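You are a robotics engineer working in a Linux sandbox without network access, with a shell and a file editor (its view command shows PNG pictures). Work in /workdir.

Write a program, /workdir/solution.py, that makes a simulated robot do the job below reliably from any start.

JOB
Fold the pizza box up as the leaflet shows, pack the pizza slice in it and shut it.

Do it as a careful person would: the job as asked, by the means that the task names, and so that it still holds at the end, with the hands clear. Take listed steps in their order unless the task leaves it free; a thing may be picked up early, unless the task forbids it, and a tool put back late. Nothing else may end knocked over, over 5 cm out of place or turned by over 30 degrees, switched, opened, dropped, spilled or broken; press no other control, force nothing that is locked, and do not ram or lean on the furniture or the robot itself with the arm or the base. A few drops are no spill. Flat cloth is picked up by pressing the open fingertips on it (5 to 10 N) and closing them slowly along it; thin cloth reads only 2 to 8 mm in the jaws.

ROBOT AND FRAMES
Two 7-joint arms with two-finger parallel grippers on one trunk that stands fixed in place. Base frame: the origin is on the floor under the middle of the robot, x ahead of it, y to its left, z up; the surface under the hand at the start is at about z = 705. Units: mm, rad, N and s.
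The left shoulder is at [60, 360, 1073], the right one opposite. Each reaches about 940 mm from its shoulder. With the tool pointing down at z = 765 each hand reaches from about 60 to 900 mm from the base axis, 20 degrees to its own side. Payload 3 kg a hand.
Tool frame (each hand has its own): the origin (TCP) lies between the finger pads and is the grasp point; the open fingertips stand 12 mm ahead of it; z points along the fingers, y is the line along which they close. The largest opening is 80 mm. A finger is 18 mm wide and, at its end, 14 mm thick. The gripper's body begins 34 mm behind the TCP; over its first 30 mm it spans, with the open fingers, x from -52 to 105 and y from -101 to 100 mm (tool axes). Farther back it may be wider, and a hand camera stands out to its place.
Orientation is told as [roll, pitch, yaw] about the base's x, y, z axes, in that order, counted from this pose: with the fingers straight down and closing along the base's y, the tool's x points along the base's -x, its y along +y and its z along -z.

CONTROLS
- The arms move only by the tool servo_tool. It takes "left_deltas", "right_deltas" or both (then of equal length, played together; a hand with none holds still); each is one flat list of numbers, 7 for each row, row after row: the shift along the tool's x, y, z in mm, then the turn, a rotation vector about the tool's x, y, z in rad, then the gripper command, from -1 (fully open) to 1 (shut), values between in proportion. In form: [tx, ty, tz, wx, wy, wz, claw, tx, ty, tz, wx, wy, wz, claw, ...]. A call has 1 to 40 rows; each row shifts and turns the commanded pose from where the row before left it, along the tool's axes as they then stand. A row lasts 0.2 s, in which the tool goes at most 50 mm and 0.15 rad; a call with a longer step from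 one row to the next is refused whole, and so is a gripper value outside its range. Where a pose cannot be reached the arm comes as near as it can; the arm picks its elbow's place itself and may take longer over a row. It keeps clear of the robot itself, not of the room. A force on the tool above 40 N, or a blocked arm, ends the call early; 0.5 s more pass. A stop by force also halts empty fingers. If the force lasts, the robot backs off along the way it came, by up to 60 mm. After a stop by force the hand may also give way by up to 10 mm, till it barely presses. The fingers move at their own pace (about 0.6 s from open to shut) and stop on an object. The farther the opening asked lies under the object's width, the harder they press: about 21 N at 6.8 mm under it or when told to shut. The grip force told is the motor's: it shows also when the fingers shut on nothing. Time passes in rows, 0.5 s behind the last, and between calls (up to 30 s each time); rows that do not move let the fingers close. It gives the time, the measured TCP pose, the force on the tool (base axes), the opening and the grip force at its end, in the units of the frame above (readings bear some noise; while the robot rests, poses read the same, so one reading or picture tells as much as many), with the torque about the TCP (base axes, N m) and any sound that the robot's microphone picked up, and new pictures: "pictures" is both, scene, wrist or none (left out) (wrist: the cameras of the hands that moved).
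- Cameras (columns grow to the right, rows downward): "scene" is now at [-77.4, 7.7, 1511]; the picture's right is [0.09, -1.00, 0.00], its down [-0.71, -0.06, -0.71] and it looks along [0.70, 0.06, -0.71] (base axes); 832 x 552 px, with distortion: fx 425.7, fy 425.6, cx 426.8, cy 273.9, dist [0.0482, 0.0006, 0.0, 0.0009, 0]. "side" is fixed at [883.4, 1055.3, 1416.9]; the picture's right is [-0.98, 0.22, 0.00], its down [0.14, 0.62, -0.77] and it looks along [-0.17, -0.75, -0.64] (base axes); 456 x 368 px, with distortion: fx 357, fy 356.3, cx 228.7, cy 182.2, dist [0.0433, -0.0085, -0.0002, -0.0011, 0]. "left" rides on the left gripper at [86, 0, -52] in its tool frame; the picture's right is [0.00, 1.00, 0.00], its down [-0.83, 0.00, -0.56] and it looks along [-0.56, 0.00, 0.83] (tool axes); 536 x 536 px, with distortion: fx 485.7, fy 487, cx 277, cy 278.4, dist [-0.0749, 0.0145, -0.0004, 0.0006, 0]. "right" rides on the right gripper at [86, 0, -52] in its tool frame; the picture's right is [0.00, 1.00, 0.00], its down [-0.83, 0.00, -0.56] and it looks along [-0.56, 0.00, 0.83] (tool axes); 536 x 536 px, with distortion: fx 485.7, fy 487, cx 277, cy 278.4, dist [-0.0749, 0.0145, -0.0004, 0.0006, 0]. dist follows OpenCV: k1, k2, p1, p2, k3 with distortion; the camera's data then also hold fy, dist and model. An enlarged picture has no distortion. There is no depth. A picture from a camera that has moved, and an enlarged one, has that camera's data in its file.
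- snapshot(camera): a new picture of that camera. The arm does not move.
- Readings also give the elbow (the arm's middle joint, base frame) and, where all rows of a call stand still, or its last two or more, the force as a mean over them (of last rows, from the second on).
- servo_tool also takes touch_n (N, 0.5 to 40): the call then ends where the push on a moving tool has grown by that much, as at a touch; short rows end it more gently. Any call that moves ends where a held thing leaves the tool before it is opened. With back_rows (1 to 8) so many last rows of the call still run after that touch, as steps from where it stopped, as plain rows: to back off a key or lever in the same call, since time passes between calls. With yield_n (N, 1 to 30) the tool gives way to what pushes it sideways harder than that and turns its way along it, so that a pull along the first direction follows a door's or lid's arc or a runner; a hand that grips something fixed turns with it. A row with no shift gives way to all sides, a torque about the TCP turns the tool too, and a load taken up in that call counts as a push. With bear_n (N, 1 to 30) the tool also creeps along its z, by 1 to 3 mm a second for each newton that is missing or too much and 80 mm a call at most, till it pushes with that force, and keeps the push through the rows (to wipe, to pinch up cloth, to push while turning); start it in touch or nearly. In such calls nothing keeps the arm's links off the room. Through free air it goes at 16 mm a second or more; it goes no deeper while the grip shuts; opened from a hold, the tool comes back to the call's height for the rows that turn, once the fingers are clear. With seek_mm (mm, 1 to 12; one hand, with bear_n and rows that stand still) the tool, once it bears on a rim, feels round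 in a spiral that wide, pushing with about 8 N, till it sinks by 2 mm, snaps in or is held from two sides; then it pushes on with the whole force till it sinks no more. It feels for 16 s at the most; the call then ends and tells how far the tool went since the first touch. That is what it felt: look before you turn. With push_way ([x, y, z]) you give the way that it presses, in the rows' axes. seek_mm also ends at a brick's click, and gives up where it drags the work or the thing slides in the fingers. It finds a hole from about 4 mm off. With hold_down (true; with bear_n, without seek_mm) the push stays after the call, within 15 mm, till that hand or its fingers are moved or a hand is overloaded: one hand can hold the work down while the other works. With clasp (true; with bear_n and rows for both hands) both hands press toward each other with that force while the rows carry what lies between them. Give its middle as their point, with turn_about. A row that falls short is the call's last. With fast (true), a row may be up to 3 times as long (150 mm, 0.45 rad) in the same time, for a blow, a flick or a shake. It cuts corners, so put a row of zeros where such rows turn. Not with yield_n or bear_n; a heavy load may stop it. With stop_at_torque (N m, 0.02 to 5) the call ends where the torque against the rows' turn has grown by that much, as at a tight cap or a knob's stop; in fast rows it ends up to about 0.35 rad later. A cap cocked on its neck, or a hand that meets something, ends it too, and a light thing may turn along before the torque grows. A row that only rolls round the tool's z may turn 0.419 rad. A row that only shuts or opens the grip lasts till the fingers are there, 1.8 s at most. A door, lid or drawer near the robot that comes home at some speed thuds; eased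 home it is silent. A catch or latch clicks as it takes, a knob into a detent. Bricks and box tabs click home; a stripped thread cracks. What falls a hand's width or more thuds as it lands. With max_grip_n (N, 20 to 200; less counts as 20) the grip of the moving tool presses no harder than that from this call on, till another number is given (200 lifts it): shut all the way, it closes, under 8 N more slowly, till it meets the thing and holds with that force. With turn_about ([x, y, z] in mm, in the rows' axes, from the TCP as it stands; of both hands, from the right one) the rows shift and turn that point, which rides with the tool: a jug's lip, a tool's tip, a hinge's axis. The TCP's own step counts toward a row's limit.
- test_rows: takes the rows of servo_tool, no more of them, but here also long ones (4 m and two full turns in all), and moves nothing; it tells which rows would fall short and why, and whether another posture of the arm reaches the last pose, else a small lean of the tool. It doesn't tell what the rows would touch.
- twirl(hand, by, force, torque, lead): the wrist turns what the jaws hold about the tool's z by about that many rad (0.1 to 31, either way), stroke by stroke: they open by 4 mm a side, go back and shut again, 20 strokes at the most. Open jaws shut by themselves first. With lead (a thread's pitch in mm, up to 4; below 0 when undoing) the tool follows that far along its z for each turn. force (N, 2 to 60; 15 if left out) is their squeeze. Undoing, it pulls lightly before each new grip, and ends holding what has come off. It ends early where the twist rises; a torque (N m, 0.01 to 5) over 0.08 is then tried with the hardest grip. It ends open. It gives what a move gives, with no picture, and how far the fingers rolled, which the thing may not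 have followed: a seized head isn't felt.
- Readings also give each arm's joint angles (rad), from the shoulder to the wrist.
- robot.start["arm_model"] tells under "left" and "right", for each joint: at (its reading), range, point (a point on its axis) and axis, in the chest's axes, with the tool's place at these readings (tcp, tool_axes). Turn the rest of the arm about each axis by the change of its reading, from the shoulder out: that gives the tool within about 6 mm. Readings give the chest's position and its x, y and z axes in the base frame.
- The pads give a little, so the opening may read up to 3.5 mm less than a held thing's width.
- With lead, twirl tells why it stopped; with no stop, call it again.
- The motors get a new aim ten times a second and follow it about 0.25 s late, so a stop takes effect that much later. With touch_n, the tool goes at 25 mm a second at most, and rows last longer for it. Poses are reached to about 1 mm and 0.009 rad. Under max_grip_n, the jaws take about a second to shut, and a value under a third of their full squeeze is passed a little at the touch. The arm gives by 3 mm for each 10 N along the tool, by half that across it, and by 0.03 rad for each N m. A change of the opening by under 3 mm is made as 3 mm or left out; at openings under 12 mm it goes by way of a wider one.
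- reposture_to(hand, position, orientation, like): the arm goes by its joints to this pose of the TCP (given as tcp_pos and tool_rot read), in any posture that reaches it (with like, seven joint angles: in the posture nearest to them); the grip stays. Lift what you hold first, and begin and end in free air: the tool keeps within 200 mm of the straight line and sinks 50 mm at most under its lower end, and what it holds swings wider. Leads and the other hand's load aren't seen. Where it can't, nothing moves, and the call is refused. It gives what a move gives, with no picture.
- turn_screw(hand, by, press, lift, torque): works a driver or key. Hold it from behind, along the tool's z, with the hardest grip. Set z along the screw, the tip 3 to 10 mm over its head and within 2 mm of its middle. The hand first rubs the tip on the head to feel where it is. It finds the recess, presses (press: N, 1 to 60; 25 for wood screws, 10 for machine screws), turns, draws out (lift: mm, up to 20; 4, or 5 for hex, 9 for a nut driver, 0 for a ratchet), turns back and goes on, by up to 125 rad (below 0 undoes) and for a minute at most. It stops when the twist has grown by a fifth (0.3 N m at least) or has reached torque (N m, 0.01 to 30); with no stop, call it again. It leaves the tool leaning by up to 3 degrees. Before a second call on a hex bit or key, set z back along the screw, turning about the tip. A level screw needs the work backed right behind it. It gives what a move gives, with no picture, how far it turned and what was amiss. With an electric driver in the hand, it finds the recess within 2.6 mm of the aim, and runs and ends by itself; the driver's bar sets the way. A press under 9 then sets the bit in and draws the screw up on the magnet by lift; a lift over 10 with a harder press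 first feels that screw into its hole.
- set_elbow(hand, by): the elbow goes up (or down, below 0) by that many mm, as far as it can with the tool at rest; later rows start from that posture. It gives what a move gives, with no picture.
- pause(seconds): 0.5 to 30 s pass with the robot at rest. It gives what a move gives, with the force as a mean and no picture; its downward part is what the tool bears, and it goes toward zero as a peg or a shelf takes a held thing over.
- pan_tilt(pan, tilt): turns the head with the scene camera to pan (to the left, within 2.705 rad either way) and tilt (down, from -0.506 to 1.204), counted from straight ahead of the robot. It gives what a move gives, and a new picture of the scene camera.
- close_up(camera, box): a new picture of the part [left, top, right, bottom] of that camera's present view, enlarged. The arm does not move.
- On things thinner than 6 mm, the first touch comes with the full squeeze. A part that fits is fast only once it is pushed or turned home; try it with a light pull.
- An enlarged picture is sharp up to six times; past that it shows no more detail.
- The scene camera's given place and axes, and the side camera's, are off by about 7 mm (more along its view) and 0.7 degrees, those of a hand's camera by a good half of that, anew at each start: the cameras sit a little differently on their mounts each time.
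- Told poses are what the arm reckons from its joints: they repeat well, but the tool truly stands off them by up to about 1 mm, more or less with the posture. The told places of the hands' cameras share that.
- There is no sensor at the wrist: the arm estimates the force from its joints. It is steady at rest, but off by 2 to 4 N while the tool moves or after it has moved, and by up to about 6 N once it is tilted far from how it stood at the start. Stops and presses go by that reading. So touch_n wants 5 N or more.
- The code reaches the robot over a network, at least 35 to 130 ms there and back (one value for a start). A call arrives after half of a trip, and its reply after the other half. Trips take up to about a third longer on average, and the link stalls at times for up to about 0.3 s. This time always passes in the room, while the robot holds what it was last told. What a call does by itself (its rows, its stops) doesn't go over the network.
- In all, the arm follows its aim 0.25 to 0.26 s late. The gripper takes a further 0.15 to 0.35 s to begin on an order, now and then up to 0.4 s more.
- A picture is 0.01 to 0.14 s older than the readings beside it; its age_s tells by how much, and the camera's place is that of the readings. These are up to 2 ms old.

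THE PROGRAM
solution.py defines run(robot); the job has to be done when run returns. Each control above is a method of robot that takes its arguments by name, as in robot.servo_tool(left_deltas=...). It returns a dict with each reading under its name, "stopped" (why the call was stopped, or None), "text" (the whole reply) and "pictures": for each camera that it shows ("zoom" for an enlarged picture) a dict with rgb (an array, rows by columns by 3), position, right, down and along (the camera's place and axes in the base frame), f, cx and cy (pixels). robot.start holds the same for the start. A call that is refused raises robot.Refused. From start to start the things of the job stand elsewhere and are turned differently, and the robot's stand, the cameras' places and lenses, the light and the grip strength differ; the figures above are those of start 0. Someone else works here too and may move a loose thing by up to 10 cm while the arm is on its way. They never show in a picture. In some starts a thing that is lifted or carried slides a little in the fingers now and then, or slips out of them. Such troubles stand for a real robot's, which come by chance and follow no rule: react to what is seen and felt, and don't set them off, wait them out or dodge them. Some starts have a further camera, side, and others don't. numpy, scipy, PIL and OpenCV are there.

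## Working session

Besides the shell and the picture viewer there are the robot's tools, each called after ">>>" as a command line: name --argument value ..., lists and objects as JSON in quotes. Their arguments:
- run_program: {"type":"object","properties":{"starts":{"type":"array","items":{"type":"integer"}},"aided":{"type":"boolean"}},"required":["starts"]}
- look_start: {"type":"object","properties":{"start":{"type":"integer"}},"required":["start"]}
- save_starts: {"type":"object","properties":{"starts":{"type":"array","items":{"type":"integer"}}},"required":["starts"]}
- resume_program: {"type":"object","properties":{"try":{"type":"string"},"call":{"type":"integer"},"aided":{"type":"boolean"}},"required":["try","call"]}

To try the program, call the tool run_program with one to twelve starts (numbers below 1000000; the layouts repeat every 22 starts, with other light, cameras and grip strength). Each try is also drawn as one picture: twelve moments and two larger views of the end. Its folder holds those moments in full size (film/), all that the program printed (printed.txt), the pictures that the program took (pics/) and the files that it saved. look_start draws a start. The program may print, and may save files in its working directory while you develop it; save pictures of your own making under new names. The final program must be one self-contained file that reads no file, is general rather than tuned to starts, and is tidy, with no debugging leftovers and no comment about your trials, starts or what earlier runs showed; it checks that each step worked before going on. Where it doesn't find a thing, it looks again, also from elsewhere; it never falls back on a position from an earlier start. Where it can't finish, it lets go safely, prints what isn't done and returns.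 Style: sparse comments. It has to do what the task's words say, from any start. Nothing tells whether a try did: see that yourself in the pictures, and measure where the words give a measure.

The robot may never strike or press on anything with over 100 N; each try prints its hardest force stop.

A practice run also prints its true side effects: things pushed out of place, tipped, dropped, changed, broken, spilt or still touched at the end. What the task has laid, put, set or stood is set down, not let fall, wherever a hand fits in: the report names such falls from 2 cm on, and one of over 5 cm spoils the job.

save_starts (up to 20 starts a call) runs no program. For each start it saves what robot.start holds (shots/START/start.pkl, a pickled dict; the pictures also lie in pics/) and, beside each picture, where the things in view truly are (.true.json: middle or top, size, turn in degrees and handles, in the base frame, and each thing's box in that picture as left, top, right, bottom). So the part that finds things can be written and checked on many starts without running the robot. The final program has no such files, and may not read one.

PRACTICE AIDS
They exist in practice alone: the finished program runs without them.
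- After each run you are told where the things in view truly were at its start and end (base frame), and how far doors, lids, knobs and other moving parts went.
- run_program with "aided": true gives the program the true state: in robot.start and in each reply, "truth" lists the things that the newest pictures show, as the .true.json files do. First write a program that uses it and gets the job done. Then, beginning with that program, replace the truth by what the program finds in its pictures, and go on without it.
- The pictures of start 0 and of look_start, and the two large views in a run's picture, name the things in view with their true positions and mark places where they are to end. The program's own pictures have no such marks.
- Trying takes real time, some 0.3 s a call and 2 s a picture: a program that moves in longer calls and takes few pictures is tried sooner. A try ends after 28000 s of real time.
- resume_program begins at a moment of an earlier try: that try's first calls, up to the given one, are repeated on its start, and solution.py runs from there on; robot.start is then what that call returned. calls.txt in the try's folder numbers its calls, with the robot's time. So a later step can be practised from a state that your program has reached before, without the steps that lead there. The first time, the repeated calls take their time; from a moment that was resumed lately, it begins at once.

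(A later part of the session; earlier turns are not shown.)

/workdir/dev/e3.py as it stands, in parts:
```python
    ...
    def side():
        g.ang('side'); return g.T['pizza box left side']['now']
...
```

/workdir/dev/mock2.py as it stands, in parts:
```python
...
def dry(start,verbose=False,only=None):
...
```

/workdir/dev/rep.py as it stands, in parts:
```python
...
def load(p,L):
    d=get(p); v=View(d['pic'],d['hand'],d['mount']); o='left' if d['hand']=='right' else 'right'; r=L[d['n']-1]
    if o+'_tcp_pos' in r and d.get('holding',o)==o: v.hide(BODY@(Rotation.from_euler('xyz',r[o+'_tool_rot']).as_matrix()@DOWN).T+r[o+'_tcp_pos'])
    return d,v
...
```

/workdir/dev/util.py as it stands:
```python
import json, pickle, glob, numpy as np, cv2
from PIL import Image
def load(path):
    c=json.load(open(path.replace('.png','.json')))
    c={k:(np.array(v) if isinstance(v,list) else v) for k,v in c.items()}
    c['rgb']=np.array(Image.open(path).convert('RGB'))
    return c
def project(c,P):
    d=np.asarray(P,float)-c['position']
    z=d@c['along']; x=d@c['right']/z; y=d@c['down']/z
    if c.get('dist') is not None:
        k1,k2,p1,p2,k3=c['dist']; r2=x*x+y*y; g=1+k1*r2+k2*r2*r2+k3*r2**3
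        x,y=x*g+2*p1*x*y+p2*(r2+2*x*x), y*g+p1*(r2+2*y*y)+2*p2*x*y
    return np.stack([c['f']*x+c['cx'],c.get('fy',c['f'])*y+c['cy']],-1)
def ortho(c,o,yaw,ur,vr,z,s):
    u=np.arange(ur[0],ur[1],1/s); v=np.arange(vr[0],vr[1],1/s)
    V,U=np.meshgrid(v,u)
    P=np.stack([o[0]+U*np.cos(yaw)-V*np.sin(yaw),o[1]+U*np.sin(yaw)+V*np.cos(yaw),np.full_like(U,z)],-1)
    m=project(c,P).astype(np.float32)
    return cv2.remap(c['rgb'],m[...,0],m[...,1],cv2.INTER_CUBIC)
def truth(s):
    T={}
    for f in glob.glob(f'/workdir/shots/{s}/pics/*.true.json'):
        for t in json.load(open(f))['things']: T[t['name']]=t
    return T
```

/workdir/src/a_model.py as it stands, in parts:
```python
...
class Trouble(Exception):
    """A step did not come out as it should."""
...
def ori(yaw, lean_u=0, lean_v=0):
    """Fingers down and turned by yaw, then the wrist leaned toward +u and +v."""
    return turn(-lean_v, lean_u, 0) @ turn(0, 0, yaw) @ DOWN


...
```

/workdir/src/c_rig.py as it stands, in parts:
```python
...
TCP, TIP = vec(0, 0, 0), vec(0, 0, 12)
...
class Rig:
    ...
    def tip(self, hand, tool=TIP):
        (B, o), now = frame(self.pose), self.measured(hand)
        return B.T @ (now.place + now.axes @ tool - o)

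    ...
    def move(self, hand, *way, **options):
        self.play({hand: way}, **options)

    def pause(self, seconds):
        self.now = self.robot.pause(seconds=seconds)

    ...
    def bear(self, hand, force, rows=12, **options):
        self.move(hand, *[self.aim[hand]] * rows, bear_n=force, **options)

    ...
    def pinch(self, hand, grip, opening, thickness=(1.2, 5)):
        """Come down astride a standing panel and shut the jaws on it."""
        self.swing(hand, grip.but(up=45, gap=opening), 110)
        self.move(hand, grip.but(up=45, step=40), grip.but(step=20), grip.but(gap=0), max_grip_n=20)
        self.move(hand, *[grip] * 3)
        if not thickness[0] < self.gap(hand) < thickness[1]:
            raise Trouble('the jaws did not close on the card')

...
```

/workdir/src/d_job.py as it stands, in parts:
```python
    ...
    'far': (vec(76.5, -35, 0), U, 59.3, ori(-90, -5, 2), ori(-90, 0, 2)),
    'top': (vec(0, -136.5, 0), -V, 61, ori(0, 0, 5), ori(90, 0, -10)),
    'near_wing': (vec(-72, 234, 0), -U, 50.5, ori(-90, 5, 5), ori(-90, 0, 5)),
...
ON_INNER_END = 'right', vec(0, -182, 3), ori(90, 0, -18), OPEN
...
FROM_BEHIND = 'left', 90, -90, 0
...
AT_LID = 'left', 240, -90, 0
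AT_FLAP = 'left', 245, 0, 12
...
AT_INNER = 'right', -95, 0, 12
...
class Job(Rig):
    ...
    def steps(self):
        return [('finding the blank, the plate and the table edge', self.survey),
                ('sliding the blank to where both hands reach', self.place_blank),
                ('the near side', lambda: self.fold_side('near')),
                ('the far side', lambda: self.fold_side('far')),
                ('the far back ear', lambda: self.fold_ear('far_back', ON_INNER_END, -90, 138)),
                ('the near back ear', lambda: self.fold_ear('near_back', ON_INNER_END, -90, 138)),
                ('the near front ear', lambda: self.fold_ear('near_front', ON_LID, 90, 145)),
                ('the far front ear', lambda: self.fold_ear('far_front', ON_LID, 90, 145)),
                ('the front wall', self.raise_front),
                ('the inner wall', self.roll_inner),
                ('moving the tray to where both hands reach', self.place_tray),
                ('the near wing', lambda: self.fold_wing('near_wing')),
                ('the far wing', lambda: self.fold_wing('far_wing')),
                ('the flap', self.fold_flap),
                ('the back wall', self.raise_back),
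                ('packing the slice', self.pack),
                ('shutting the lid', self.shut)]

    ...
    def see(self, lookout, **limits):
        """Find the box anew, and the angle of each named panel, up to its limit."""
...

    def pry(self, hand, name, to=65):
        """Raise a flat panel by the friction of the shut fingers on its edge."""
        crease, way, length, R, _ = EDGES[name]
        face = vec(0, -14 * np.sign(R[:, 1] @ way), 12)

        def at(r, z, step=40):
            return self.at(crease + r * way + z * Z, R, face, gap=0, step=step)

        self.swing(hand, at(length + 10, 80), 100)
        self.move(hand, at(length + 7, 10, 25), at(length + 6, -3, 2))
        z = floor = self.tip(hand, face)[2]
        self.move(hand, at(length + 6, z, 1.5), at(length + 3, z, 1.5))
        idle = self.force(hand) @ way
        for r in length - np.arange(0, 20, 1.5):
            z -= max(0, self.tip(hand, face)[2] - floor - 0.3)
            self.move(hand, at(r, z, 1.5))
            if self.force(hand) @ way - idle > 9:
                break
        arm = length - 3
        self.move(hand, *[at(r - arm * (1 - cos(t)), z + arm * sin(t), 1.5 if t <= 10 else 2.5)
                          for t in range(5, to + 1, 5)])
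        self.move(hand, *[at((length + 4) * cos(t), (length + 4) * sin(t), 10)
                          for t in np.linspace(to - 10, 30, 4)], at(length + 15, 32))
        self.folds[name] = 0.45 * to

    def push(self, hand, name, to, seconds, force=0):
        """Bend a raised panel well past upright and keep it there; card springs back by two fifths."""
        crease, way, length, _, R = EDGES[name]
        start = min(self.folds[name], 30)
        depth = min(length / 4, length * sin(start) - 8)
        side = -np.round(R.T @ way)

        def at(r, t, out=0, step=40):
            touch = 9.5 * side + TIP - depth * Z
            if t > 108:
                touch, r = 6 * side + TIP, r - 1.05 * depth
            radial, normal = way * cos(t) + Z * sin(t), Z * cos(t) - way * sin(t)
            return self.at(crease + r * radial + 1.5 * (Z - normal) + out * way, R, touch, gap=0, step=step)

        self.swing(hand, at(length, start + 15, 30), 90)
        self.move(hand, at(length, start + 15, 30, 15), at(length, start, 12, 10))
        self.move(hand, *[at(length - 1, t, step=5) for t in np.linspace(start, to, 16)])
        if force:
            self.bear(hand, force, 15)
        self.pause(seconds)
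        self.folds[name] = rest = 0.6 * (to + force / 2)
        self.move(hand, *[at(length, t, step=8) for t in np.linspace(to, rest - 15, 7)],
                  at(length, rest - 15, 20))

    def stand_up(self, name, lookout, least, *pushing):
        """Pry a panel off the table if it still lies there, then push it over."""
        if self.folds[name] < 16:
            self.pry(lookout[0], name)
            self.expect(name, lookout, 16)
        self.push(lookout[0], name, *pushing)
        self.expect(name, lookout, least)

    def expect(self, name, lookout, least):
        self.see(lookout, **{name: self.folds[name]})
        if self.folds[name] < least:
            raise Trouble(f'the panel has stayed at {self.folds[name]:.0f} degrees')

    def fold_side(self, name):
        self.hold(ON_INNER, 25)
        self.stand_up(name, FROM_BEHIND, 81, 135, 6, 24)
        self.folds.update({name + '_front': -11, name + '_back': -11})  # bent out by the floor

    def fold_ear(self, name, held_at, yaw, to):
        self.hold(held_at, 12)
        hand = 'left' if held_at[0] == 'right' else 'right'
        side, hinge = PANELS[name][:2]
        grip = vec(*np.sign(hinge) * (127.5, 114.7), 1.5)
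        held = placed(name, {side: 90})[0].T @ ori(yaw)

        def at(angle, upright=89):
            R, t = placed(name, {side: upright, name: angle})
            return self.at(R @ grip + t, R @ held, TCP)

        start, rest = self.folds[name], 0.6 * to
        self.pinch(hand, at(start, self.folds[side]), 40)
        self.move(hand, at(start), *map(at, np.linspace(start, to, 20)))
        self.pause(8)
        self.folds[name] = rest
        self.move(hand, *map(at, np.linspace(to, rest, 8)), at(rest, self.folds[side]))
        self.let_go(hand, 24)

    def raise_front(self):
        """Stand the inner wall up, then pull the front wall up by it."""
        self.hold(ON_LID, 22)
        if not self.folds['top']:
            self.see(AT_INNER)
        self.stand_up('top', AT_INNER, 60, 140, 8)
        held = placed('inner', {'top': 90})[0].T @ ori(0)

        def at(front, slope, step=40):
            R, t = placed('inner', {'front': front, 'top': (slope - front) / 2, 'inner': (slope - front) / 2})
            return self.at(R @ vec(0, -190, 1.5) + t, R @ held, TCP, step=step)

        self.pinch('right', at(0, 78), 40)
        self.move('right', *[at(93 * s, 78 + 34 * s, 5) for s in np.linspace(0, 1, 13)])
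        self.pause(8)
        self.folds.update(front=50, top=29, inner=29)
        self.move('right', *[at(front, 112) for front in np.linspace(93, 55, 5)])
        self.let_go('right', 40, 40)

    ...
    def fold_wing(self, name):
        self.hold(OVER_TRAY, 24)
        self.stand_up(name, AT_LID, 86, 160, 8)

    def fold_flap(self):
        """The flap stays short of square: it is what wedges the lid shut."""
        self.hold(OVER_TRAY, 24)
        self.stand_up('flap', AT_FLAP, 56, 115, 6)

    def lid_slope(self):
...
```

```bash
cd /workdir; for s in 47 61 64 44; do echo "== $s"; awk '/STEP 4/{c=1} /STEP 8/{c=0} c' runs/049_start$s/trace.txt | grep -E "STEP|fold_ear|let_go" | grep -v swing | sed -E 's/ serv / /; s/@.*//' | cut -c1-150 | head -30; done 2>&1 | head -90
```

```text
== 47
STEP 4
95 204.1 pinch<fold_ear l tip 89.1,112.9,39.4 F 2.1,-0.1,0.0 g 2.9 far=84 
96 205.4 pinch<fold_ear l tip 89.0,112.8,39.4 F 2.0,-0.0,-0.1 g 2.9 
97 214.0 fold_ear<g l tip 47.8,37.7,40.4 F 0.7,0.2,-1.0 g 2.9 far_back=138 far=89 
98 222.7 paus pause<fold_ear 
99 226.6 fold_ear<g l tip 37.4,75.6,44.6 F -0.7,0.2,0.3 g 2.9 far_back=83 far=84 
100 228.6 let_go<fold_ear l tip 37.6,75.8,94.6 F -0.0,-1.5,0.8 g 24.0 
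STEP 5
102 235.6 pinch<fold_ear l tip -86.5,114.2,40.1 F 0.3,-0.6,0.3 g 2.9 near_back=-11 near=88 
103 236.8 pinch<fold_ear l tip -86.5,114.2,40.1 F 0.4,-0.7,0.1 g 2.9 
104 245.5 fold_ear<g l tip -47.6,37.4,41.0 F 1.7,-1.7,-0.1 g 2.9 near_back=138 front=-2 
105 254.1 paus pause<fold_ear 
106 258.0 fold_ear<g l tip -34.1,75.9,41.7 F 0.9,-2.7,-1.0 g 2.9 near_back=83 front=-1 
107 260.1 let_go<fold_ear l tip -34.3,76.6,91.6 F 0.3,1.0,-0.7 g 24.0 
STEP 6
113 274.5 pinch<fold_ear r tip -86.6,-114.0,40.2 F -1.3,1.2,-1.8 g 2.9 near_front=-11 far_back=81 
114 275.7 pinch<fold_ear r tip -86.5,-113.9,40.2 F -0.4,1.5,-1.4 g 2.9 
115 284.4 fold_ear<g r tip -52.5,-35.6,41.0 F -1.3,-0.1,-0.1 g 2.9 near_front=145 
116 293.0 paus pause<fold_ear 
117 296.9 fold_ear<g r tip -33.7,-74.0,41.4 F -2.4,1.3,-0.7 g 2.9 near_front=87 
118 299.1 let_go<fold_ear r tip -34.1,-74.5,91.3 F -1.1,-1.5,-1.6 g 24.0 
STEP 7
120 306.2 pinch<fold_ear r tip 89.2,-115.0,39.2 F -1.9,-0.4,-0.4 g 2.9 
121 307.5 pinch<fold_ear r tip 89.2,-115.0,39.2 F -1.8,-0.5,-0.4 g 2.9 
122 316.2 fold_ear<g r tip 51.5,-35.8,41.0 F -3.3,5.4,-1.0 g 2.9 far_front=144 lid=2 far=89 back=-2 
123 324.8 paus pause<fold_ear 
124 328.8 fold_ear<g r tip 36.5,-74.8,44.6 F -1.0,3.6,0.7 g 2.9 far_front=86 far=84 
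125 330.9 let_go<fold_ear r tip 36.7,-75.8,94.0 F -2.0,-1.2,-2.8 g 24.0 near_back=82 
== 61
STEP 4
94 192.4 pinch<fold_ear l tip 86.3,117.4,39.7 F 1.8,0.5,1.9 g 2.5 far_back=-10 
95 193.6 pinch<fold_ear l tip 86.2,117.4,39.7 F 1.7,0.6,2.0 g 2.5 
96 202.2 fold_ear<g l tip 46.4,34.1,41.3 F -3.0,-13.3,2.9 g 3.1 inner=2 far_back=135 front=-5 
97 210.8 paus pause<fold_ear back=2 
98 214.6 fold_ear<g l tip 33.8,76.9,42.9 F -1.6,-4.1,3.3 g 2.5 inner=0 far_back=83 front=-2 
99 217.1 let_go<fold_ear l tip 34.4,78.5,91.4 F 1.1,-1.0,1.9 g 23.6 far_back=80 
STEP 5
102 223.3 pinch<fold_ear l tip -85.6,114.4,39.8 F 2.5,0.3,1.5 g 2.9 near_back=-11 back=-0 near=87 
103 224.6 pinch<fold_ear l tip -85.7,114.3,39.8 F 2.4,0.7,1.6 g 2.9 
104 233.2 fold_ear<g l tip -47.6,35.3,42.1 F 3.7,-7.1,1.6 g 2.9 near_back=138 front=-4 
105 241.7 paus pause<fold_ear 
106 245.5 fold_ear<g l tip -34.0,75.1,42.5 F 2.4,-6.7,2.6 g 2.9 near_back=83 front=-2 
107 247.8 let_go<fold_ear l tip -34.5,76.4,91.4 F 1.3,-0.4,0.0 g 23.8 
STEP 6
113 260.9 pinch<fold_ear r tip -86.4,-113.6,38.9 F 2.3,-1.4,-0.8 g 2.9 near_front=-12 
114 262.0 pinch<fold_ear r tip -86.5,-113.6,38.9 F 2.3,-1.3,-0.8 g 2.9 
115 270.6 fold_ear<g r tip -53.0,-37.0,39.9 F 2.7,-5.5,-0.8 g 2.9 near_front=145 near=89 
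116 279.1 paus pause<fold_ear 
117 282.9 fold_ear<g r tip -34.6,-74.0,40.7 F 0.6,3.1,-0.1 g 2.9 near_front=87 front=-0 
118 284.8 let_go<fold_ear r tip -34.0,-74.9,90.8 F -0.8,-0.9,-2.0 g 23.8 
STEP 7
120 290.1 pinch<fold_ear r tip 86.7,-115.2,38.6 F 0.9,-2.1,-0.3 g 2.9 far_front=-10 
121 291.3 pinch<fold_ear r tip 86.6,-115.2,38.6 F 1.0,-2.4,-0.4 g 2.9 
122 299.8 fold_ear<g r tip 51.4,-35.8,40.0 F -3.4,3.8,-0.6 g 2.9 far_front=145 lid=2 back=-3 
123 308.4 paus pause<fold_ear 
124 312.1 fold_ear<g r tip 33.7,-75.2,41.3 F -0.7,2.5,0.4 g 2.9 far_front=87 
125 314.1 let_go<fold_ear r tip 33.8,-75.5,89.8 F -0.7,-0.8,-0.6 g 23.8 
== 64
STEP 4
98 204.6 pinch<fold_ear l tip 87.0,117.1,39.2 F -0.0,-0.2,-0.7 g 2.9 far_back=-11 far=86 
99 206.5 pinch<fold_ear l tip 87.1,117.0,39.3 F 0.5,3.2,0.5 g 2.9 
100 215.1 fold_ear<g l tip 46.9,36.9,40.6 F -4.6,-4.8,-1.5 g 2.9 far_back=136 far=89 front=-3 
101 223.7 paus pause<fold_ear 
102 227.5 fold_ear<g l tip 35.1,77.7,43.3 F -1.7,-0.9,3.7 g 2.9 far_back=83 front=-1 far=85 
103 229.5 let_go<fold_ear l tip 35.1,77.7,92.4 F -0.9,1.2,-3.2 g 24.0 far_back=81 
STEP 5
105 236.4 pinch<fold_ear l tip -86.4,115.4,40.1 F 0.9,-0.3,-0.1 g 2.9 near_back=-11 near=88 
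106 237.6 pinch<fold_ear l tip -86.4,115.3,40.1 F 0.7,-0.3,-0.2 g 2.9 
107 246.2 fold_ear<g l tip -47.3,37.6,41.6 F 2.8,-3.0,1.2 g 2.9 inner=2 near_back=137 front=-3 
108 254.8 paus pause<fold_ear 
109 258.6 fold_ear<g l tip -34.4,77.2,41.8 F 2.3,-2.6,-2.0 g 2.9 near_back=82 front=-1 
110 260.6 let_go<fold_ear l tip -34.1,77.3,91.1 F -1.7,1.2,-2.7 g 24.0 
STEP 6
116 276.5 pinch<fold_ear r tip -86.2,-114.2,40.4 F -0.4,-1.3,1.7 g 2.9 near_front=-12 
117 277.7 pinch<fold_ear r tip -86.2,-114.2,40.5 F -0.4,-1.4,1.7 g 2.9 
118 286.3 fold_ear<g r tip -53.0,-34.9,41.6 F 1.0,3.6,-1.6 g 2.9 near_front=145 lid=2 back=-3 front=1 
119 294.9 paus pause<fold_ear 
120 298.6 fold_ear<g r tip -34.4,-73.8,42.5 F 0.0,3.9,-1.0 g 2.9 near_front=86 back=-1 
121 300.7 let_go<fold_ear r tip -34.9,-73.8,92.5 F -0.1,1.0,0.0 g 24.0 
STEP 7
123 307.6 pinch<fold_ear r tip 87.5,-114.4,40.5 F 0.7,0.6,1.0 g 2.6 far_front=-10 far=87 
124 308.8 pinch<fold_ear r tip 87.5,-114.5,40.5 F 0.7,0.7,0.9 g 2.6 
125 317.4 fold_ear<g r tip 51.2,-33.7,42.7 F -0.2,5.9,0.5 g 2.6 far_front=145 far=89 back=-4 
126 326.0 paus pause<fold_ear 
127 329.8 fold_ear<g r tip 34.5,-74.2,44.8 F -1.8,4.3,2.1 g 2.6 far_front=87 back=-2 far=85 
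128 332.6 let_go<fold_ear r tip 33.9,-75.4,93.2 F -0.5,0.1,-0.2 g 23.5 
== 44
STEP 4
93 193.1 pinch<fold_ear l tip 87.9,113.9,39.3 F 0.2,-0.8,1.6 g 3.0 far_back=-11 
```

```bash
cd /workdir; awk '/STEP 8/{c=1} /STEP 10/{c=0} c' runs/049_start61/trace.txt | sed -E 's/ serv / /' | cut -c1-170 | head -75
```

```text
STEP 8
126 316.2 bear<bear_down l tip 1.4,158.7,6.4 F -3.1,-1.2,23.3 g 80.0 @616.9,154.1,-1.7 
127 318.3 swing<look r tip -79.4,-98.3,290.2 F 1.8,-1.7,-1.2 g 80.0 @617.0,154.0,-1.7 
128  snap view<view @617.0,154.0,-1.7 
  SEE  (-3.4,0.2,0.3 q1.0)
129 320.6 swing<pry r tip -1.2,-224.1,87.2 F -1.3,-1.0,-0.2 g 0.0 @616.9,154.1,-1.7 
130 323.3 pry<stand_up r tip -0.9,-220.7,1.4 F -3.6,-2.5,9.3 g 0.0 @617.0,154.0,-1.7 
131 324.9 pry<stand_up r tip -1.0,-218.4,1.5 F 0.2,-4.5,2.4 g 0.0 @617.0,154.0,-1.7 
132 325.8 pry<stand_up r tip -1.2,-215.3,1.6 F -0.8,-4.8,2.3 g 0.0 @617.0,154.0,-1.7 
133 326.6 pry<stand_up r tip -0.9,-213.2,1.7 F -1.5,-4.7,2.2 g 0.0 @617.0,154.0,-1.7 
134 327.3 pry<stand_up r tip -0.7,-212.5,1.7 F -2.2,-7.4,4.5 g 0.0 @617.0,154.0,-1.7 
135 328.1 pry<stand_up r tip -0.7,-211.1,1.8 F -2.5,-7.0,4.6 g 0.0 @617.0,154.0,-1.7 
136 329.1 pry<stand_up r tip -0.6,-210.8,1.5 F -2.8,-7.9,4.7 g 0.0 @617.0,154.0,-1.7 
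137 329.8 pry<stand_up r tip -0.6,-210.5,1.5 F -4.1,-11.8,5.9 g 0.0 @617.0,154.0,-1.7 
138 330.6 pry<stand_up r tip -0.5,-210.3,1.5 F -4.7,-14.6,6.7 g 0.0 @617.0,154.0,-1.7 
139 339.1 pry<stand_up r tip 0.2,-175.7,54.7 F -0.5,-8.2,6.5 g 0.0 inner=24 back=-1 top=39 @617.8,155.0,-1.5 
140 339.9 pry<stand_up r tip 0.5,-173.0,52.9 F 2.2,-5.3,1.5 g 0.0 top=42 @617.8,155.0,-1.5 
141 341.6 pry<stand_up r tip -1.0,-230.0,31.1 F -0.8,-0.2,-1.2 g 0.0 lid=0 inner=9 top=18 @617.9,155.0,-1.5 
142 344.0 swing<look r tip -78.5,-99.0,290.3 F -0.3,-2.3,-2.3 g 80.0 @617.8,155.0,-1.5 
143  snap view<view @617.8,155.0,-1.5 
  SEE top=29/27 (-2.3,-0.7,0.0 q1.0)
144 347.5 swing<push r tip -0.6,-221.9,76.8 F -0.9,-1.8,-0.3 g 0.0 @617.8,155.0,-1.5 
145 349.2 push<stand_up r tip -0.9,-213.6,11.4 F -2.6,-1.1,-1.0 g 0.0 @617.9,155.0,-1.5 
146 356.2 push<stand_up r tip 4.1,-122.1,34.2 F 0.2,-25.2,13.3 g 0.0 top=117 inner=2 front=30 @619.6,160.1,-1.1 
147 364.7 paus pause<push @619.6,160.1,-1.1 
148 368.0 push<stand_up r tip -0.8,-189.5,40.0 F -0.3,-1.0,-1.6 g 0.0 inner=8 top=69 front=14 @619.6,159.9,-1.1 
149 371.8 swing<look r tip -78.7,-98.2,289.8 F 0.8,-3.0,-1.4 g 79.5 @619.5,160.0,-1.2 
150  snap view<view @619.5,160.0,-1.2 
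  SEE top=84/77 (-2.4,-1.1,0.4 q0.8)
151 374.2 swing<pinch r tip -0.8,-149.2,96.8 F 0.0,-1.6,-1.9 g 39.4 @619.6,159.9,-1.1 
152 376.2 pinch<raise_front r tip 3.1,-148.9,57.8 F -0.1,-4.9,-0.7 g 11.8 inner=10 top=54 near_back=81 front=0 @622.6,176.9,-1.1 !stopped in row 5 (right hand): the force
153 376.9 free_hands<recover r tip 1.0,-141.3,61.5 F 0.2,-1.6,-1.1 g 24.8 top=60 front=7 @622.3,175.9,-1.2 
154 379.5 free_hands<recover l tip 6.1,162.2,237.9 F 1.0,0.4,0.3 g 80.0 r tip 0.9,-143.2,242.0 F -0.8,-2.1,-1.3 g 24.8 @622.4,175.8,-1.1 
155 380.6 swing<recover r tip 0.1,-143.0,267.0 F -1.1,-1.4,-3.0 g 24.8 @622.4,175.8,-1.1 
156 384.1 swing<recover r tip 0.2,-197.6,268.1 F 0.3,-0.6,-2.1 g 80.0 @622.4,175.8,-1.2 
157 385.2 swing<recover l tip 6.4,162.3,263.0 F 0.9,-1.5,0.2 g 80.0 @622.4,175.8,-1.1 
158 386.9 swing<recover l tip 0.2,227.6,268.3 F -0.4,-1.8,0.6 g 80.0 @622.3,176.0,-1.2 
159 390.3 swing<look r tip -79.7,-95.2,290.8 F 1.6,-3.4,-2.3 g 80.0 @622.4,175.9,-1.2 
160  snap view<view @622.4,175.9,-1.2 
  SEE top=74/69 (-2.2,1.3,0.2 q0.9)
STEP 8
161 393.4 swing<press l tip -1.1,160.7,138.1 F 1.4,-1.0,-0.7 g 80.0 @622.4,175.8,-1.2 
162 395.6 press<hold l tip -1.4,160.9,6.6 F 2.0,-1.7,1.5 g 80.0 @622.4,175.9,-1.2 
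163 397.8 bear<bear_down l tip -1.0,160.9,6.2 F -4.7,-1.3,21.6 g 80.0 @622.6,175.9,-1.1 
164 401.1 swing<push r tip -1.1,-217.9,78.5 F -1.0,-1.2,-1.7 g 0.0 @622.6,175.9,-1.1 
165 402.9 push<stand_up r tip -0.2,-209.3,14.7 F -0.4,-3.1,-1.1 g 0.0 @622.6,176.0,-1.1 
166 409.8 push<stand_up r tip 0.1,-111.2,31.4 F 0.4,-4.3,1.7 g 0.0 inner=16 top=127 front=14 near_front=95 far_front=95 @622.6,175.9,-1.1 
167 418.4 paus pause<push @622.6,175.9,-1.1 
168 421.7 push<stand_up r tip -0.5,-187.0,42.0 F 1.0,-1.3,-0.9 g 0.0 inner=10 top=75 front=10 near_front=86 far_front=86 @622.6,175.9,-1.1 
169 425.4 swing<look r tip -79.8,-95.6,291.8 F -0.8,-2.3,-0.9 g 80.0 @622.6,175.9,-1.1 
170  snap view<view @622.6,175.9,-1.1 
  SEE top=84/85 (-2.6,0.5,0.2 q0.8)
171 427.6 swing<pinch r tip -1.9,-145.9,99.4 F -1.5,-1.2,-1.2 g 40.0 @622.6,175.9,-1.1 
172 429.6 pinch<raise_front r tip -0.8,-144.0,44.5 F 1.1,3.3,-1.8 g 2.9 top=59 front=6 @622.6,175.9,-1.1 
173 430.8 pinch<raise_front r tip -0.8,-144.0,44.4 F 1.0,3.2,-1.8 g 2.9 @622.6,175.9,-1.1 
174 438.2 raise_front<g r tip -0.2,-58.0,103.8 F 3.1,-4.2,0.1 g 2.9 inner=-1 top=23 back=3 front=88 near_front=89 far_front=89 @623.4,175.8,-1.1 
175 446.8 paus pause<raise_front @623.4,175.8,-1.1 
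176 448.3 raise_front<g r tip -0.1,-95.1,93.3 F 1.9,0.6,-0.5 g 2.9 inner=6 top=51 front=52 near_front=86 far_front=86 @623.4,176.0,-1.0 
177 450.1 let_go<raise_front r tip -0.5,-95.3,132.7 F -1.3,0.5,-1.1 g 39.9 back=-0 front=50 @623.4,176.0,-1.0 
STEP 9
178 453.4 swing<roll_inner r tip -0.1,-162.7,125.1 F -1.5,-3.3,-1.2 g 44.9 @623.4,176.0,-1.0 
179 455.0 repo keep_elbow<swing @623.4,176.0,-1.0 
180 456.4 repo keep_elbow<swing @623.4,176.0,-1.0 
181 458.3 roll_inner<g r tip -0.3,-148.2,72.0 F -1.2,-3.7,-0.9 g 44.9 @623.4,176.0,-1.0 
182 461.1 roll_inner<g r tip -0.2,-106.2,55.6 F -1.4,-7.0,0.5 g 44.9 top=74 inner=9 front=56 @623.4,176.0,-1.0 
183 462.7 roll_inner<g r tip -0.7,-83.5,58.7 F -1.0,-7.1,-1.1 g 45.0 front=69 near=88 @623.4,175.8,-1.1 
184 464.2 roll_inner<g r tip -0.6,-62.8,60.7 F -2.3,-7.4,-1.9 g 45.1 top=62 front=87 near_front=89 far_front=89 @623.4,175.8,-1.1 
185 465.6 roll_inner<g r tip 0.1,-57.2,59.3 F 0.4,-4.2,-0.8 g 45.0 top=78 inner=11 far_front=91 @623.4,175.8,-1.1 
186 466.8 roll_inner<g r tip -0.5,-55.2,55.4 F -0.3,-2.8,-0.6 g 45.1 top=88 inner=15 front=88 near_front=91 @623.4,175.8,-1.1 
187 469.8 bear<roll_inner r tip -0.8,-53.9,28.7 F 0.2,-0.2,1.8 g 45.1 inner=35 top=98 near=90 far=90 @623.4,175.8,-1.1 
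188 472.8 bear<roll_inner r tip 0.3,-53.9,15.9 F -5.2,-4.4,13.8 g 45.4 inner=45 front=90 @623.4,175.8,-1.1 
189 473.5 roll_inner<g r tip -0.5,-54.3,16.0 F 1.1,1.8,-2.2 g 45.8 @623.4,175.8,-1.1 
190 476.7 roll_inner<g r tip -0.0,-64.8,24.0 F -0.2,1.8,-1.4 g 22.1 inner=66 top=95 @623.6,175.8,-1.1 
191 480.1 roll_inner<g r tip -0.2,-67.1,25.5 F -0.0,1.5,3.2 g 18.1 inner=83 top=84 @623.4,175.8,-1.1 
192 483.5 roll_inner<g r tip 0.4,-69.4,25.9 F -3.2,-1.0,3.8 g 13.3 inner=100 top=72 @623.8,175.8,-1.0 
```

```bash
cd /workdir; grep -n -A8 "^EDGES" runs/048_start61/solution.py; grep -n -A26 "def push" runs/048_start61/solution.py; for r in 048 049; do echo == $r; awk '/STEP 2/{c=1} /STEP 4/{c=0} c' runs/${r}_start61/trace.txt | grep -E "push|SEE" | sed -E 's/ serv / /' | cut -c1-170; done
```

```text
504:EDGES = {
505-    'near': (vec(-76.5, -35, 0), -U, 59.3, ori(-90, 5, 2), ori(-90, 0, 2)),
506-    'far': (vec(76.5, -35, 0), U, 59.3, ori(-90, -5, 2), ori(-90, 0, 2)),
507-    'top': (vec(0, -136.5, 0), -V, 61, ori(0, 0, 5), ori(0)),
508-    'near_wing': (vec(-72, 234, 0), -U, 50.5, ori(-90, 5, 5), ori(-90, 0, 5)),
509-    'far_wing': (vec(72, 234, 0), U, 50.5, ori(-90, -5, 5), ori(-90, 0, 5)),
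510-    'flap': (vec(0, 271, 0), V, 49.5, ori(0, 0, -5), ori(-90, 0, 10))}
511-
512-# hand, point on the card, the tool's axes, opening
723:    def push(self, hand, name, to, seconds, force=0):
724-        """Bend a raised panel well past upright and keep it there; card springs back by two fifths."""
725-        crease, way, length, _, R = EDGES[name]
726-        start = self.folds[name]
727-        depth = min(length / 4, length * sin(start) - 8)
728-        side = -np.round(R.T @ way)
729-
730-        def at(r, t, out=0, step=40):
731-            touch = side * (14 + depth / 3 if side[1] else 9.5) + TIP - depth * Z
732-            if t > 108:
733-                touch, r = side * (14 if side[1] else 6) + TIP, r - 1.05 * depth
734-            radial, normal = way * cos(t) + Z * sin(t), Z * cos(t) - way * sin(t)
735-            return self.at(crease + r * radial + 1.5 * (Z - normal) + out * way, R, touch, gap=0, step=step)
736-
737-        self.swing(hand, at(length, start + 15, 30), 90)
738-        self.move(hand, at(length, start + 15, 30, 15), at(length, start, 12, 10))
739-        self.move(hand, *[at(length - 1, t, step=5) for t in np.linspace(start, to, 16)])
740-        if force:
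741-            self.bear(hand, force, 15)
742-        self.pause(seconds)
743-        self.folds[name] = rest = 0.6 * (to + force / 2)
744-        self.move(hand, *[at(length, t, step=8) for t in np.linspace(to, rest - 15, 7)],
745-                  at(length, rest - 15, 20))
746-
747-    def stand_up(self, name, lookout, *pushing):
748-        """Pry a panel off the table if it still lies there, then push it over."""
749-        if self.folds[name] < 18:
== 048
  SEE near=30/30 (-0.0,0.7,-0.4 q0.88)
58 100.0 swing<push l tip -170.0,-34.8,76.9 F 2.2,-0.2,1.6 g 0.0 @626.3,147.1,-4.3 
59 101.7 push<stand_up l tip -160.9,-34.9,13.9 F 0.2,-1.1,2.4 g 0.0 @626.3,147.1,-4.3 
60 108.9 push<stand_up l tip -62.4,-35.0,33.2 F -1.7,-0.2,3.1 g 0.0 near=132 @626.8,147.1,-4.4 
61 112.5 bear<push l tip -57.8,-35.3,23.8 F 3.2,0.2,21.8 g 0.0 near=145 near_front=-17 near_back=-17 @626.6,147.1,-4.4 
62 119.0 paus pause<push near=147 near_front=-24 near_back=-25 @626.6,147.1,-4.4 
63 122.2 push<stand_up l tip -138.5,-35.5,34.7 F 1.7,-0.6,0.7 g 0.0 near=87 near_front=-10 near_back=-10 @626.6,147.1,-4.4 
  SEE near=84/87 (-0.3,1.5,-0.3 q0.89)
  SEE far=30/30 (-0.2,0.6,-0.4 q0.86)
85 157.2 swing<push l tip 170.3,-33.2,77.1 F 1.0,-0.2,0.9 g 0.0 @618.3,148.0,-2.4 
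86 159.7 push<stand_up l tip 160.9,-33.7,13.3 F 0.4,-1.1,0.8 g 0.0 @618.3,148.0,-2.4 
87 166.8 push<stand_up l tip 62.8,-34.6,32.5 F 4.4,-1.2,5.1 g 0.0 far=133 @618.3,148.0,-2.4 
88 170.4 bear<push l tip 64.4,-35.0,21.0 F -2.1,0.2,22.1 g 0.0 far=143 far_front=-14 far_back=-14 @618.3,148.0,-2.4 
89 176.9 paus pause<push far=146 far_front=-21 far_back=-21 @618.3,148.0,-2.4 
90 180.2 push<stand_up l tip 132.0,-35.0,32.6 F -0.1,-0.7,0.7 g 0.0 far=86 far_front=-7 far_back=-7 @616.3,148.8,-1.8 
  SEE far=84/86 (-0.4,1.8,-0.2 q0.87)
== 049
  SEE near=29/30 (-1.2,1.8,0.2 q0.9)
56 96.6 swing<push l tip -159.9,-34.9,77.2 F 1.7,0.1,1.3 g 0.0 @625.6,151.0,-3.6 
57 98.4 push<stand_up l tip -151.4,-35.1,13.8 F 0.2,0.2,2.0 g 0.0 @625.6,151.0,-3.6 
58 105.4 push<stand_up l tip -56.3,-34.7,33.0 F -7.1,-0.9,4.4 g 0.0 near=137 near_front=-2 near_back=-2 @625.6,151.0,-3.6 
59 108.9 bear<push l tip -50.3,-34.6,24.9 F -1.1,2.2,21.7 g 0.0 near=148 near_front=-25 near_back=-25 @625.6,151.0,-3.6 
60 115.5 paus pause<push near=152 near_front=-40 near_back=-40 @625.4,151.0,-3.6 
61 118.4 push<stand_up l tip -128.2,-35.4,34.9 F 1.9,-0.3,-0.2 g 0.0 near=89 near_front=-18 near_back=-18 @625.4,151.0,-3.6 
  SEE near=88/89 (-0.6,1.2,-0.2 q0.9)
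  SEE far=29/29 (-0.4,0.9,-0.4 q0.9)
80 152.8 swing<push l tip 161.4,-32.4,78.6 F 0.2,-0.2,0.9 g 0.0 @618.4,151.8,-1.9 
81 155.3 push<stand_up l tip 151.6,-33.7,13.8 F 2.1,-2.2,1.2 g 0.0 @618.4,151.8,-1.9 
82 162.3 push<stand_up l tip 56.9,-33.0,34.3 F 10.3,-1.6,1.9 g 0.0 far=137 far_back=-2 @617.9,152.0,-1.6 
83 165.9 bear<push l tip 55.4,-34.2,24.9 F -2.1,3.0,22.1 g 0.0 far=146 far_front=-20 far_back=-20 @617.9,152.0,-1.6 
84 172.4 paus pause<push far=149 far_front=-28 far_back=-28 @618.0,152.2,-1.7 
85 175.5 push<stand_up l tip 122.5,-35.3,32.9 F -0.9,-0.1,1.5 g 0.0 far=88 far_front=-12 far_back=-12 @617.9,152.0,-1.6 
  SEE far=78/88 (-0.9,3.7,-0.0 q0.7)
```

```bash
cd /workdir; for d in runs/048_start* runs/049_start*; do echo -n "$(basename $d): "; grep -h SEE $d/trace.txt | grep = | sed -E 's/ *SEE //; s/ \(.*//' | tr '\n' ' '; echo; done; awk '/STEP 11/{c=1} /STEP 14/{c=0} c' runs/048_start64/trace.txt | grep -E "push" | grep -v swing | sed -E 's/ serv / /;s/@.*//' | cut -c1-170
```

```text
048_start44: near=32/31 near=86/87 far=28/29 far=84/86 top=26/30 top=58/83 top=118/8 top=20/85 top=30/8 
048_start47: near=30/30 near=86/87 far=28/29 far=84/87 top=26/-83 top=118/14 
048_start50: near=30/30 near=84/88 far=28/30 far=84/87 top=28/-79 
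048_start56: near=0/0 near=0/-99 near=30/30 near=84/88 far=30/29 far=84/87 top=24/-76 top=24/-76 top=22/26 top=84/6 top=58/82 top=84/6 top=58/85 top=82/6 
048_start61: near=30/30 near=84/87 far=30/30 far=84/86 top=28/-76 top=78/8 top=58/80 top=78/8 top=58/85 top=80/8 top=58/85 top=82/8 
048_start64: near=30/31 near=84/87 far=30/29 far=86/87 top=26/-97 top=24/26 top=118/-97 near_wing=0/0 near_wing=0/0 near_wing=26/29 near_wing=92/96 far_wing=30/29 far_wing=94/97 flap=30/30 flap=66/68 back=16/13 back=36/23 back=34/22 back=24/14 back=16/14 back=18/12 back=18/12 back=18/11 
049_start44: near=29/30 near=88/89 far=29/29 far=50/88 top=29/30 top=14/33 top=12/33 top=12/34 top=10/34 top=12/35 top=12/35 top=12/36 
049_start47: near=29/30 near=88/90 far=29/29 far=84/88 top=29/26 top=84/73 near_wing=27/25 near_wing=96/97 far_wing=29/30 far_wing=96/98 flap=29/33 flap=67/67 back=17/19 back=36/35 lid=88/94 
049_start50: near=29/30 near=88/90 far=29/29 far=78/89 top=29/30 top=64/34 top=36/34 top=70/38 top=40/38 top=72/39 top=40/39 top=72/39 
049_start56: near=29/28 near=88/90 far=29/27 far=86/88 top=29/28 top=62/34 top=56/34 top=36/39 top=70/39 top=70/39 top=74/39 
049_start61: near=29/30 near=88/89 far=29/29 far=78/88 top=29/27 top=84/77 top=74/69 top=84/85 near_wing=29/30 near_wing=96/98 far_wing=29/30 far_wing=96/98 flap=29/31 flap=69/67 back=15/14 back=18/20 back=18/20 back=14/12 back=14/18 back=14/12 back=14/18 back=14/12 
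049_start64: near=29/30 near=88/90 far=29/29 far=86/88 top=29/25 top=84/73 near_wing=29/31 near_wing=96/99 far_wing=29/30 far_wing=96/100 flap=29/34 flap=69/69 back=15/16 back=14/18 back=14/18 back=14/17 back=14/17 back=12/17 back=14/17 back=12/16 
246 581.4 push<stand_up l tip -149.1,232.7,9.8 F -1.6,-0.0,-1.4 g 0.0 
247 588.6 push<stand_up l tip -51.9,233.5,15.9 F 1.1,-1.9,2.4 g 0.0 near_wing=160 
248 597.1 paus pause<push 
249 600.5 push<stand_up l tip -120.1,232.7,38.5 F 1.1,-0.2,0.2 g 0.0 near_wing=96 
265 631.7 push<stand_up l tip 146.9,233.0,11.6 F 1.7,-0.3,-0.3 g 0.0 
266 638.9 push<stand_up l tip 52.4,233.5,14.5 F 1.8,2.0,3.3 g 0.0 far_wing=163 
267 647.5 paus pause<push 
268 650.9 push<stand_up l tip 119.5,232.5,36.7 F -0.8,0.9,-1.2 g 0.0 far_wing=97 
287 686.2 push<stand_up l tip 0.8,334.1,12.3 F -0.1,1.2,-1.2 g 0.2 
288 690.4 push<stand_up l tip 0.5,264.2,34.1 F 1.8,3.2,0.0 g 0.2 flap=117 
289 697.0 paus pause<push 
290 700.2 push<stand_up l tip 0.3,329.2,27.9 F 2.2,-1.9,-2.8 g 0.2 flap=68 
```

```bash
cd /workdir; cp -r src src_049; python3 - <<'E'
import re
p='src/d_job.py'; s=open(p).read()
def rep(a,b):
    global s
    assert s.count(a)==1,(a,s.count(a)); s=s.replace(a,b)
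rep("61, ori(0, 0, 5), ori(90, 0, -10))","61, ori(0, 0, 5), ori(0))")
rep("""        start = min(self.folds[name], 30)
""","""        start = min(self.folds[name], 34)
""")
rep("""            touch = 9.5 * side + TIP - depth * Z
            if t > 108:
                touch, r = 6 * side + TIP, r - 1.05 * depth
""","""            touch = side * (14 + depth / 3 if side[1] else 9.5) + TIP - depth * Z
            if t > 108:
                touch, r = side * (14 if side[1] else 6) + TIP, r - 0.9 * depth
""")
rep("def pry(self, hand, name, to=65):","def pry(self, hand, name, to=75):")
rep("""        if force:
            self.bear(hand, force, 15)
        self.pause(seconds)
        self.folds[name] = rest = 0.6 * (to + force / 2)
""","""        if force:
            self.bear(hand, force, 15)
            if not 13 < self.tip(hand)[2] < 34:
                self.folds[name] = 60
                raise Trouble('the fingers did not bear on the panel')
        self.pause(seconds)
        self.folds[name] = rest = 0.6 * (to + 0.4 * force)
""")
rep("""    def stand_up(self, name, lookout, least, *pushing):""","""    def stand_up(self, name, lookout, *pushing):""")
rep("""        self.push(lookout[0], name, *pushing)
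        self.expect(name, lookout, least)
""","""        self.push(lookout[0], name, *pushing)
""")
rep("""        self.stand_up(name, FROM_BEHIND, 81, 135, 6, 24)
        self.folds.update({name + '_front': -11, name + '_back': -11})  # bent out by the floor
""","""        self.stand_up(name, FROM_BEHIND, 138, 6, 24)
        self.folds.update({name + '_front': -11, name + '_back': -11})  # bent out by the floor
        self.see(FROM_BEHIND)
""")
rep("""        self.stand_up('top', AT_INNER, 60, 140, 8)
""","""        self.stand_up('top', AT_INNER, 140, 8)
        self.see(AT_INNER)
""")
rep("self.pinch('right', at(0, 78), 40)","self.pinch('right', at(0, 80), 60)")
rep("""        self.stand_up(name, AT_LID, 86, 160, 8)
""","""        self.stand_up(name, AT_LID, 160, 8)
        self.expect(name, AT_LID, 80)
""")
rep("""        self.stand_up('flap', AT_FLAP, 56, 115, 6)
""","""        self.stand_up('flap', AT_FLAP, 115, 6)
        self.expect('flap', AT_FLAP, 54)
""")
rep("self.fold_ear('far_back', ON_INNER_END, -90, 138)","self.fold_ear('far_back', ON_INNER_END, -90, 148)")
rep("self.fold_ear('near_back', ON_INNER_END, -90, 138)","self.fold_ear('near_back', ON_INNER_END, 90, 148)")
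open(p,'w').write(s)
E
src/mk; for s in 0 12 17 20; do python3 dev/mock2.py $s $s | head -1; done 2>&1 | cut -c1-600
```

```text
0 480 (570, 185, 0) (600, 90, 5) t=719 19 1:lq13=-0(@swing<calibrate); 5:llim=0(q7@swing<pinch); 11:arms=15(15-15@push<fold_wing); 12:arms=15(15-15@push<fold_wing)
Traceback (most recent call last):
  File "/workdir/dev/mock2.py", line 72, in <module>
    for s in sys.argv[1:]: dry(int(s),len(sys.argv)==2)
                           ~~~^^^^^^^^^^^^^^^^^^^^^^^^^
  File "/workdir/dev/mock2.py", line 70, in dry
    print(start,round(edge),*poses,f't={r.t:.0f}',len(st.get('rep','')),'; '.join(out),flush=True)
    ~~~~~^^^^^^^^^^^^^^^^^^^^^^^^^^^^^^^^^^^^^^^^^^^^^^^^^^^^^^^^^^^^^^^^^^^^^^^^^^^^^^^^^^^^^^^^^
BrokenPipeError: [Errno 32] Broken pipe
Exception ignored on flushing sys.stdout:
BrokenPipeError: [Errno 32] Broken pipe
12 355 (520, 240, -12) (550, 140, 5) t=715 17 11:arms=15(15-15@push<fold_wing); 12:arms=15(15-15@push<fold_wing)
Traceback (most recent call last):
  File "/workdir/dev/mock2.py", line 72, in <module>
    for s in sys.argv[1:]: dry(int(s),len(sys.argv)==2)
                           ~~~^^^^^^^^^^^^^^^^^^^^^^^^^
  File "/workdir/dev/mock2.py", line 70, in dry
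    print(start,round(edge),*poses,f't={r.t:.0f}',len(st.get('rep','')),'; '.join(out),flush=True)
    ~~~~~^^^^^^^^^^^^^^^^^^^^^^^^^^^^^^^^^^^^^^^^^^^^^^^^^^^^^^^^^^^^^^^^^^^^^^^^^^^^^^^^^^^^^^^^^
BrokenPipeError: [Errno 32] Broken pipe
Exception ignored on flushing sys.stdout:
BrokenPipeError: [Errno 32] Broken pipe
17 568 (635, 150, -2) (655, 65, 5) t=723 20 4:plate=6(@press<hold); 5:llim=0(q7@swing<pinch) plate=6(@swing<pinch); 6:plate=6(@swing<press); 7:rreach=12(@fold_ear); 11:arms=15(15-15@push<fold_wing); 12:arms=15(15-15@push<fold_wing)
Traceback (most recent call last):
  File "/workdir/dev/mock2.py", line 72, in <module>
    for s in sys.argv[1:]: dry(int(s),len(sys.argv)==2)
                           ~~~^^^^^^^^^^^^^^^^^^^^^^^^^
  File "/workdir/dev/mock2.py", line 70, in dry
    print(start,round(edge),*poses,f't={r.t:.0f}',len(st.get('rep','')),'; '.join(out),flush=True)
    ~~~~~^^^^^^^^^^^^^^^^^^^^^^^^^^^^^^^^^^^^^^^^^^^^^^^^^^^^^^^^^^^^^^^^^^^^^^^^^^^^^^^^^^^^^^^^^
BrokenPipeError: [Errno 32] Broken pipe
Exception ignored on flushing sys.stdout:
BrokenPipeError: [Errno 32] Broken pipe
20 433 (550, 170, 0) (585, 75, 5) t=768 34 1:lq13=-0(@swing<calibrate); 5:llim=0(q7@swing<pinch); 11:arms=15(15-15@push<fold_wing); 12:arms=15(15-15@push<fold_wing)
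Traceback (most recent call last):
  File "/workdir/dev/mock2.py", line 72, in <module>
    for s in sys.argv[1:]: dry(int(s),len(sys.argv)==2)
                           ~~~^^^^^^^^^^^^^^^^^^^^^^^^^
  File "/workdir/dev/mock2.py", line 70, in dry
    print(start,round(edge),*poses,f't={r.t:.0f}',len(st.get('rep','')),'; '.join(out),flush=True)
    ~~~~~^^^^^^^^^^^^^^^^^^^^^^^^^^^^^^^^^^^^^^^^^^^^^^^^^^^^^^^^^^^^^^^^^^^^^^^^^^^^^^^^^^^^^^^^^
BrokenPipeError: [Errno 32] Broken pipe
Exception ignored on flushing sys.stdout:
BrokenPipeError: [Errno 32] Broken pipe
```

```bash
cd /workdir; cat > /tmp/q7.py <<'E'
import sys; sys.path.insert(0,'/workdir/dev')
import mock2, mock, numpy as np, builtins
src=open('/workdir/src/d_job.py').read()
ro=builtins.open
def run(start,yaw):
    import io
    def op(p,*a,**k):
        if p=='/workdir/src/d_job.py':
            return io.StringIO(src.replace("'near_back', ON_INNER_END, 90","'near_back', ON_INNER_END, %d"%yaw).replace("('the front wall', self.raise_front),","('the front wall', self.raise_front)][:8] or [").replace("        self.pause(8)\n        self.folds[name] = rest\n","        print(name,np.degrees(self.now[hand+'_joint angles'][6]).round(),end='; ')\n        self.folds[name] = rest\n").replace("        self.move(hand, at(start), *map(at","        print(np.degrees(self.now[hand+'_joint angles'][6]).round(),end=' ')\n        self.move(hand, at(start), *map(at"))
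        return ro(p,*a,**k)
    builtins.open=op
    try: mock2.dry(start)
    except Exception as e: print('EXC',e)
    builtins.open=ro
for s in (0,12,17,6):
    for y in (-90,90): run(s,y)
E
python3 /tmp/q7.py 2>&1 | cut -c1-300; python3 -c "
import pickle,numpy as np
s=pickle.load(open('/workdir/shots/0/start.pkl','rb')); print(np.degrees(s['arm_model']['left']['range']).round())"
```

```text
-58.0 far_back 99.0; -18.0 near_back -170.0; -9.0 near_front -157.0; -50.0 far_front 99.0; 0 480 (570, 185, 0) t=262 9 1:lq13=-0(@swing<calibrate)
-58.0 far_back 99.0; 119.0 near_back -3.0; -9.0 near_front -157.0; -50.0 far_front 99.0; 0 480 (570, 185, 0) t=262 9 1:lq13=-0(@swing<calibrate); 5:llim=0(q7@swing<pinch)
-75.0 far_back 77.0; -37.0 near_back -185.0; 8.0 near_front -141.0; -32.0 far_front 113.0; 12 355 (520, 240, -12) t=242 2 
-75.0 far_back 77.0; 109.0 near_back -13.0; 8.0 near_front -141.0; -32.0 far_front 113.0; 12 355 (520, 240, -12) t=240 1 
-65.0 far_back 92.0; -26.0 near_back -176.0; -9.0 near_front -161.0; -53.0 far_front 99.0; 17 568 (635, 150, -2) t=257 7 4:plate=6(@press<hold); 5:plate=6(@swing<pinch); 6:plate=6(@swing<press); 7:rreach=12(@fold_ear)
-65.0 far_back 92.0; 119.0 near_back -8.0; -9.0 near_front -161.0; -53.0 far_front 99.0; 17 568 (635, 150, -2) t=258 7 4:plate=6(@press<hold); 5:llim=0(q7@swing<pinch) plate=6(@swing<pinch); 6:plate=6(@swing<press); 7:rreach=12(@fold_ear)
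-62.0 far_back 93.0; -22.0 near_back -172.0; -15.0 near_front -162.0; -56.0 far_front 95.0; 6 535 (615, 155, 0) t=251 5 
-62.0 far_back 93.0; 119.0 near_back -5.0; -15.0 near_front -162.0; -56.0 far_front 95.0; 6 535 (615, 155, 0) t=252 5 5:llim=0(q7@swing<pinch)
[[-164.  164.]
 [ -99.   99.]
 [-164.  164.]
 [   6.  174.]
 [-164.  164.]
 [ -33.  179.]
 [-209.  119.]]
```

```bash
cd /workdir; sed -i "s/self.fold_ear('near_back', ON_INNER_END, 90, 148)/self.fold_ear('near_back', ON_INNER_END, -90, 148)/" src/d_job.py; (cat src/dbg.py; echo "OPT.update(fix=False,trace=(16,))") > src/t.py; src/mk t; python3 -m pyflakes solution.py 2>&1 | head; python3 dev/mock2.py 6 12 | cut -c1-300
```

```text
python3.13: No module named pyflakes
6 535 (615, 155, 0) (640, 65, 5) t=705 14 11:arms=15(15-15@push<fold_wing); 12:arms=15(15-15@push<fold_wing)
12 355 (520, 240, -12) (550, 140, 5) t=717 18 11:arms=15(15-15@push<fold_wing); 12:arms=15(15-15@push<fold_wing)
```

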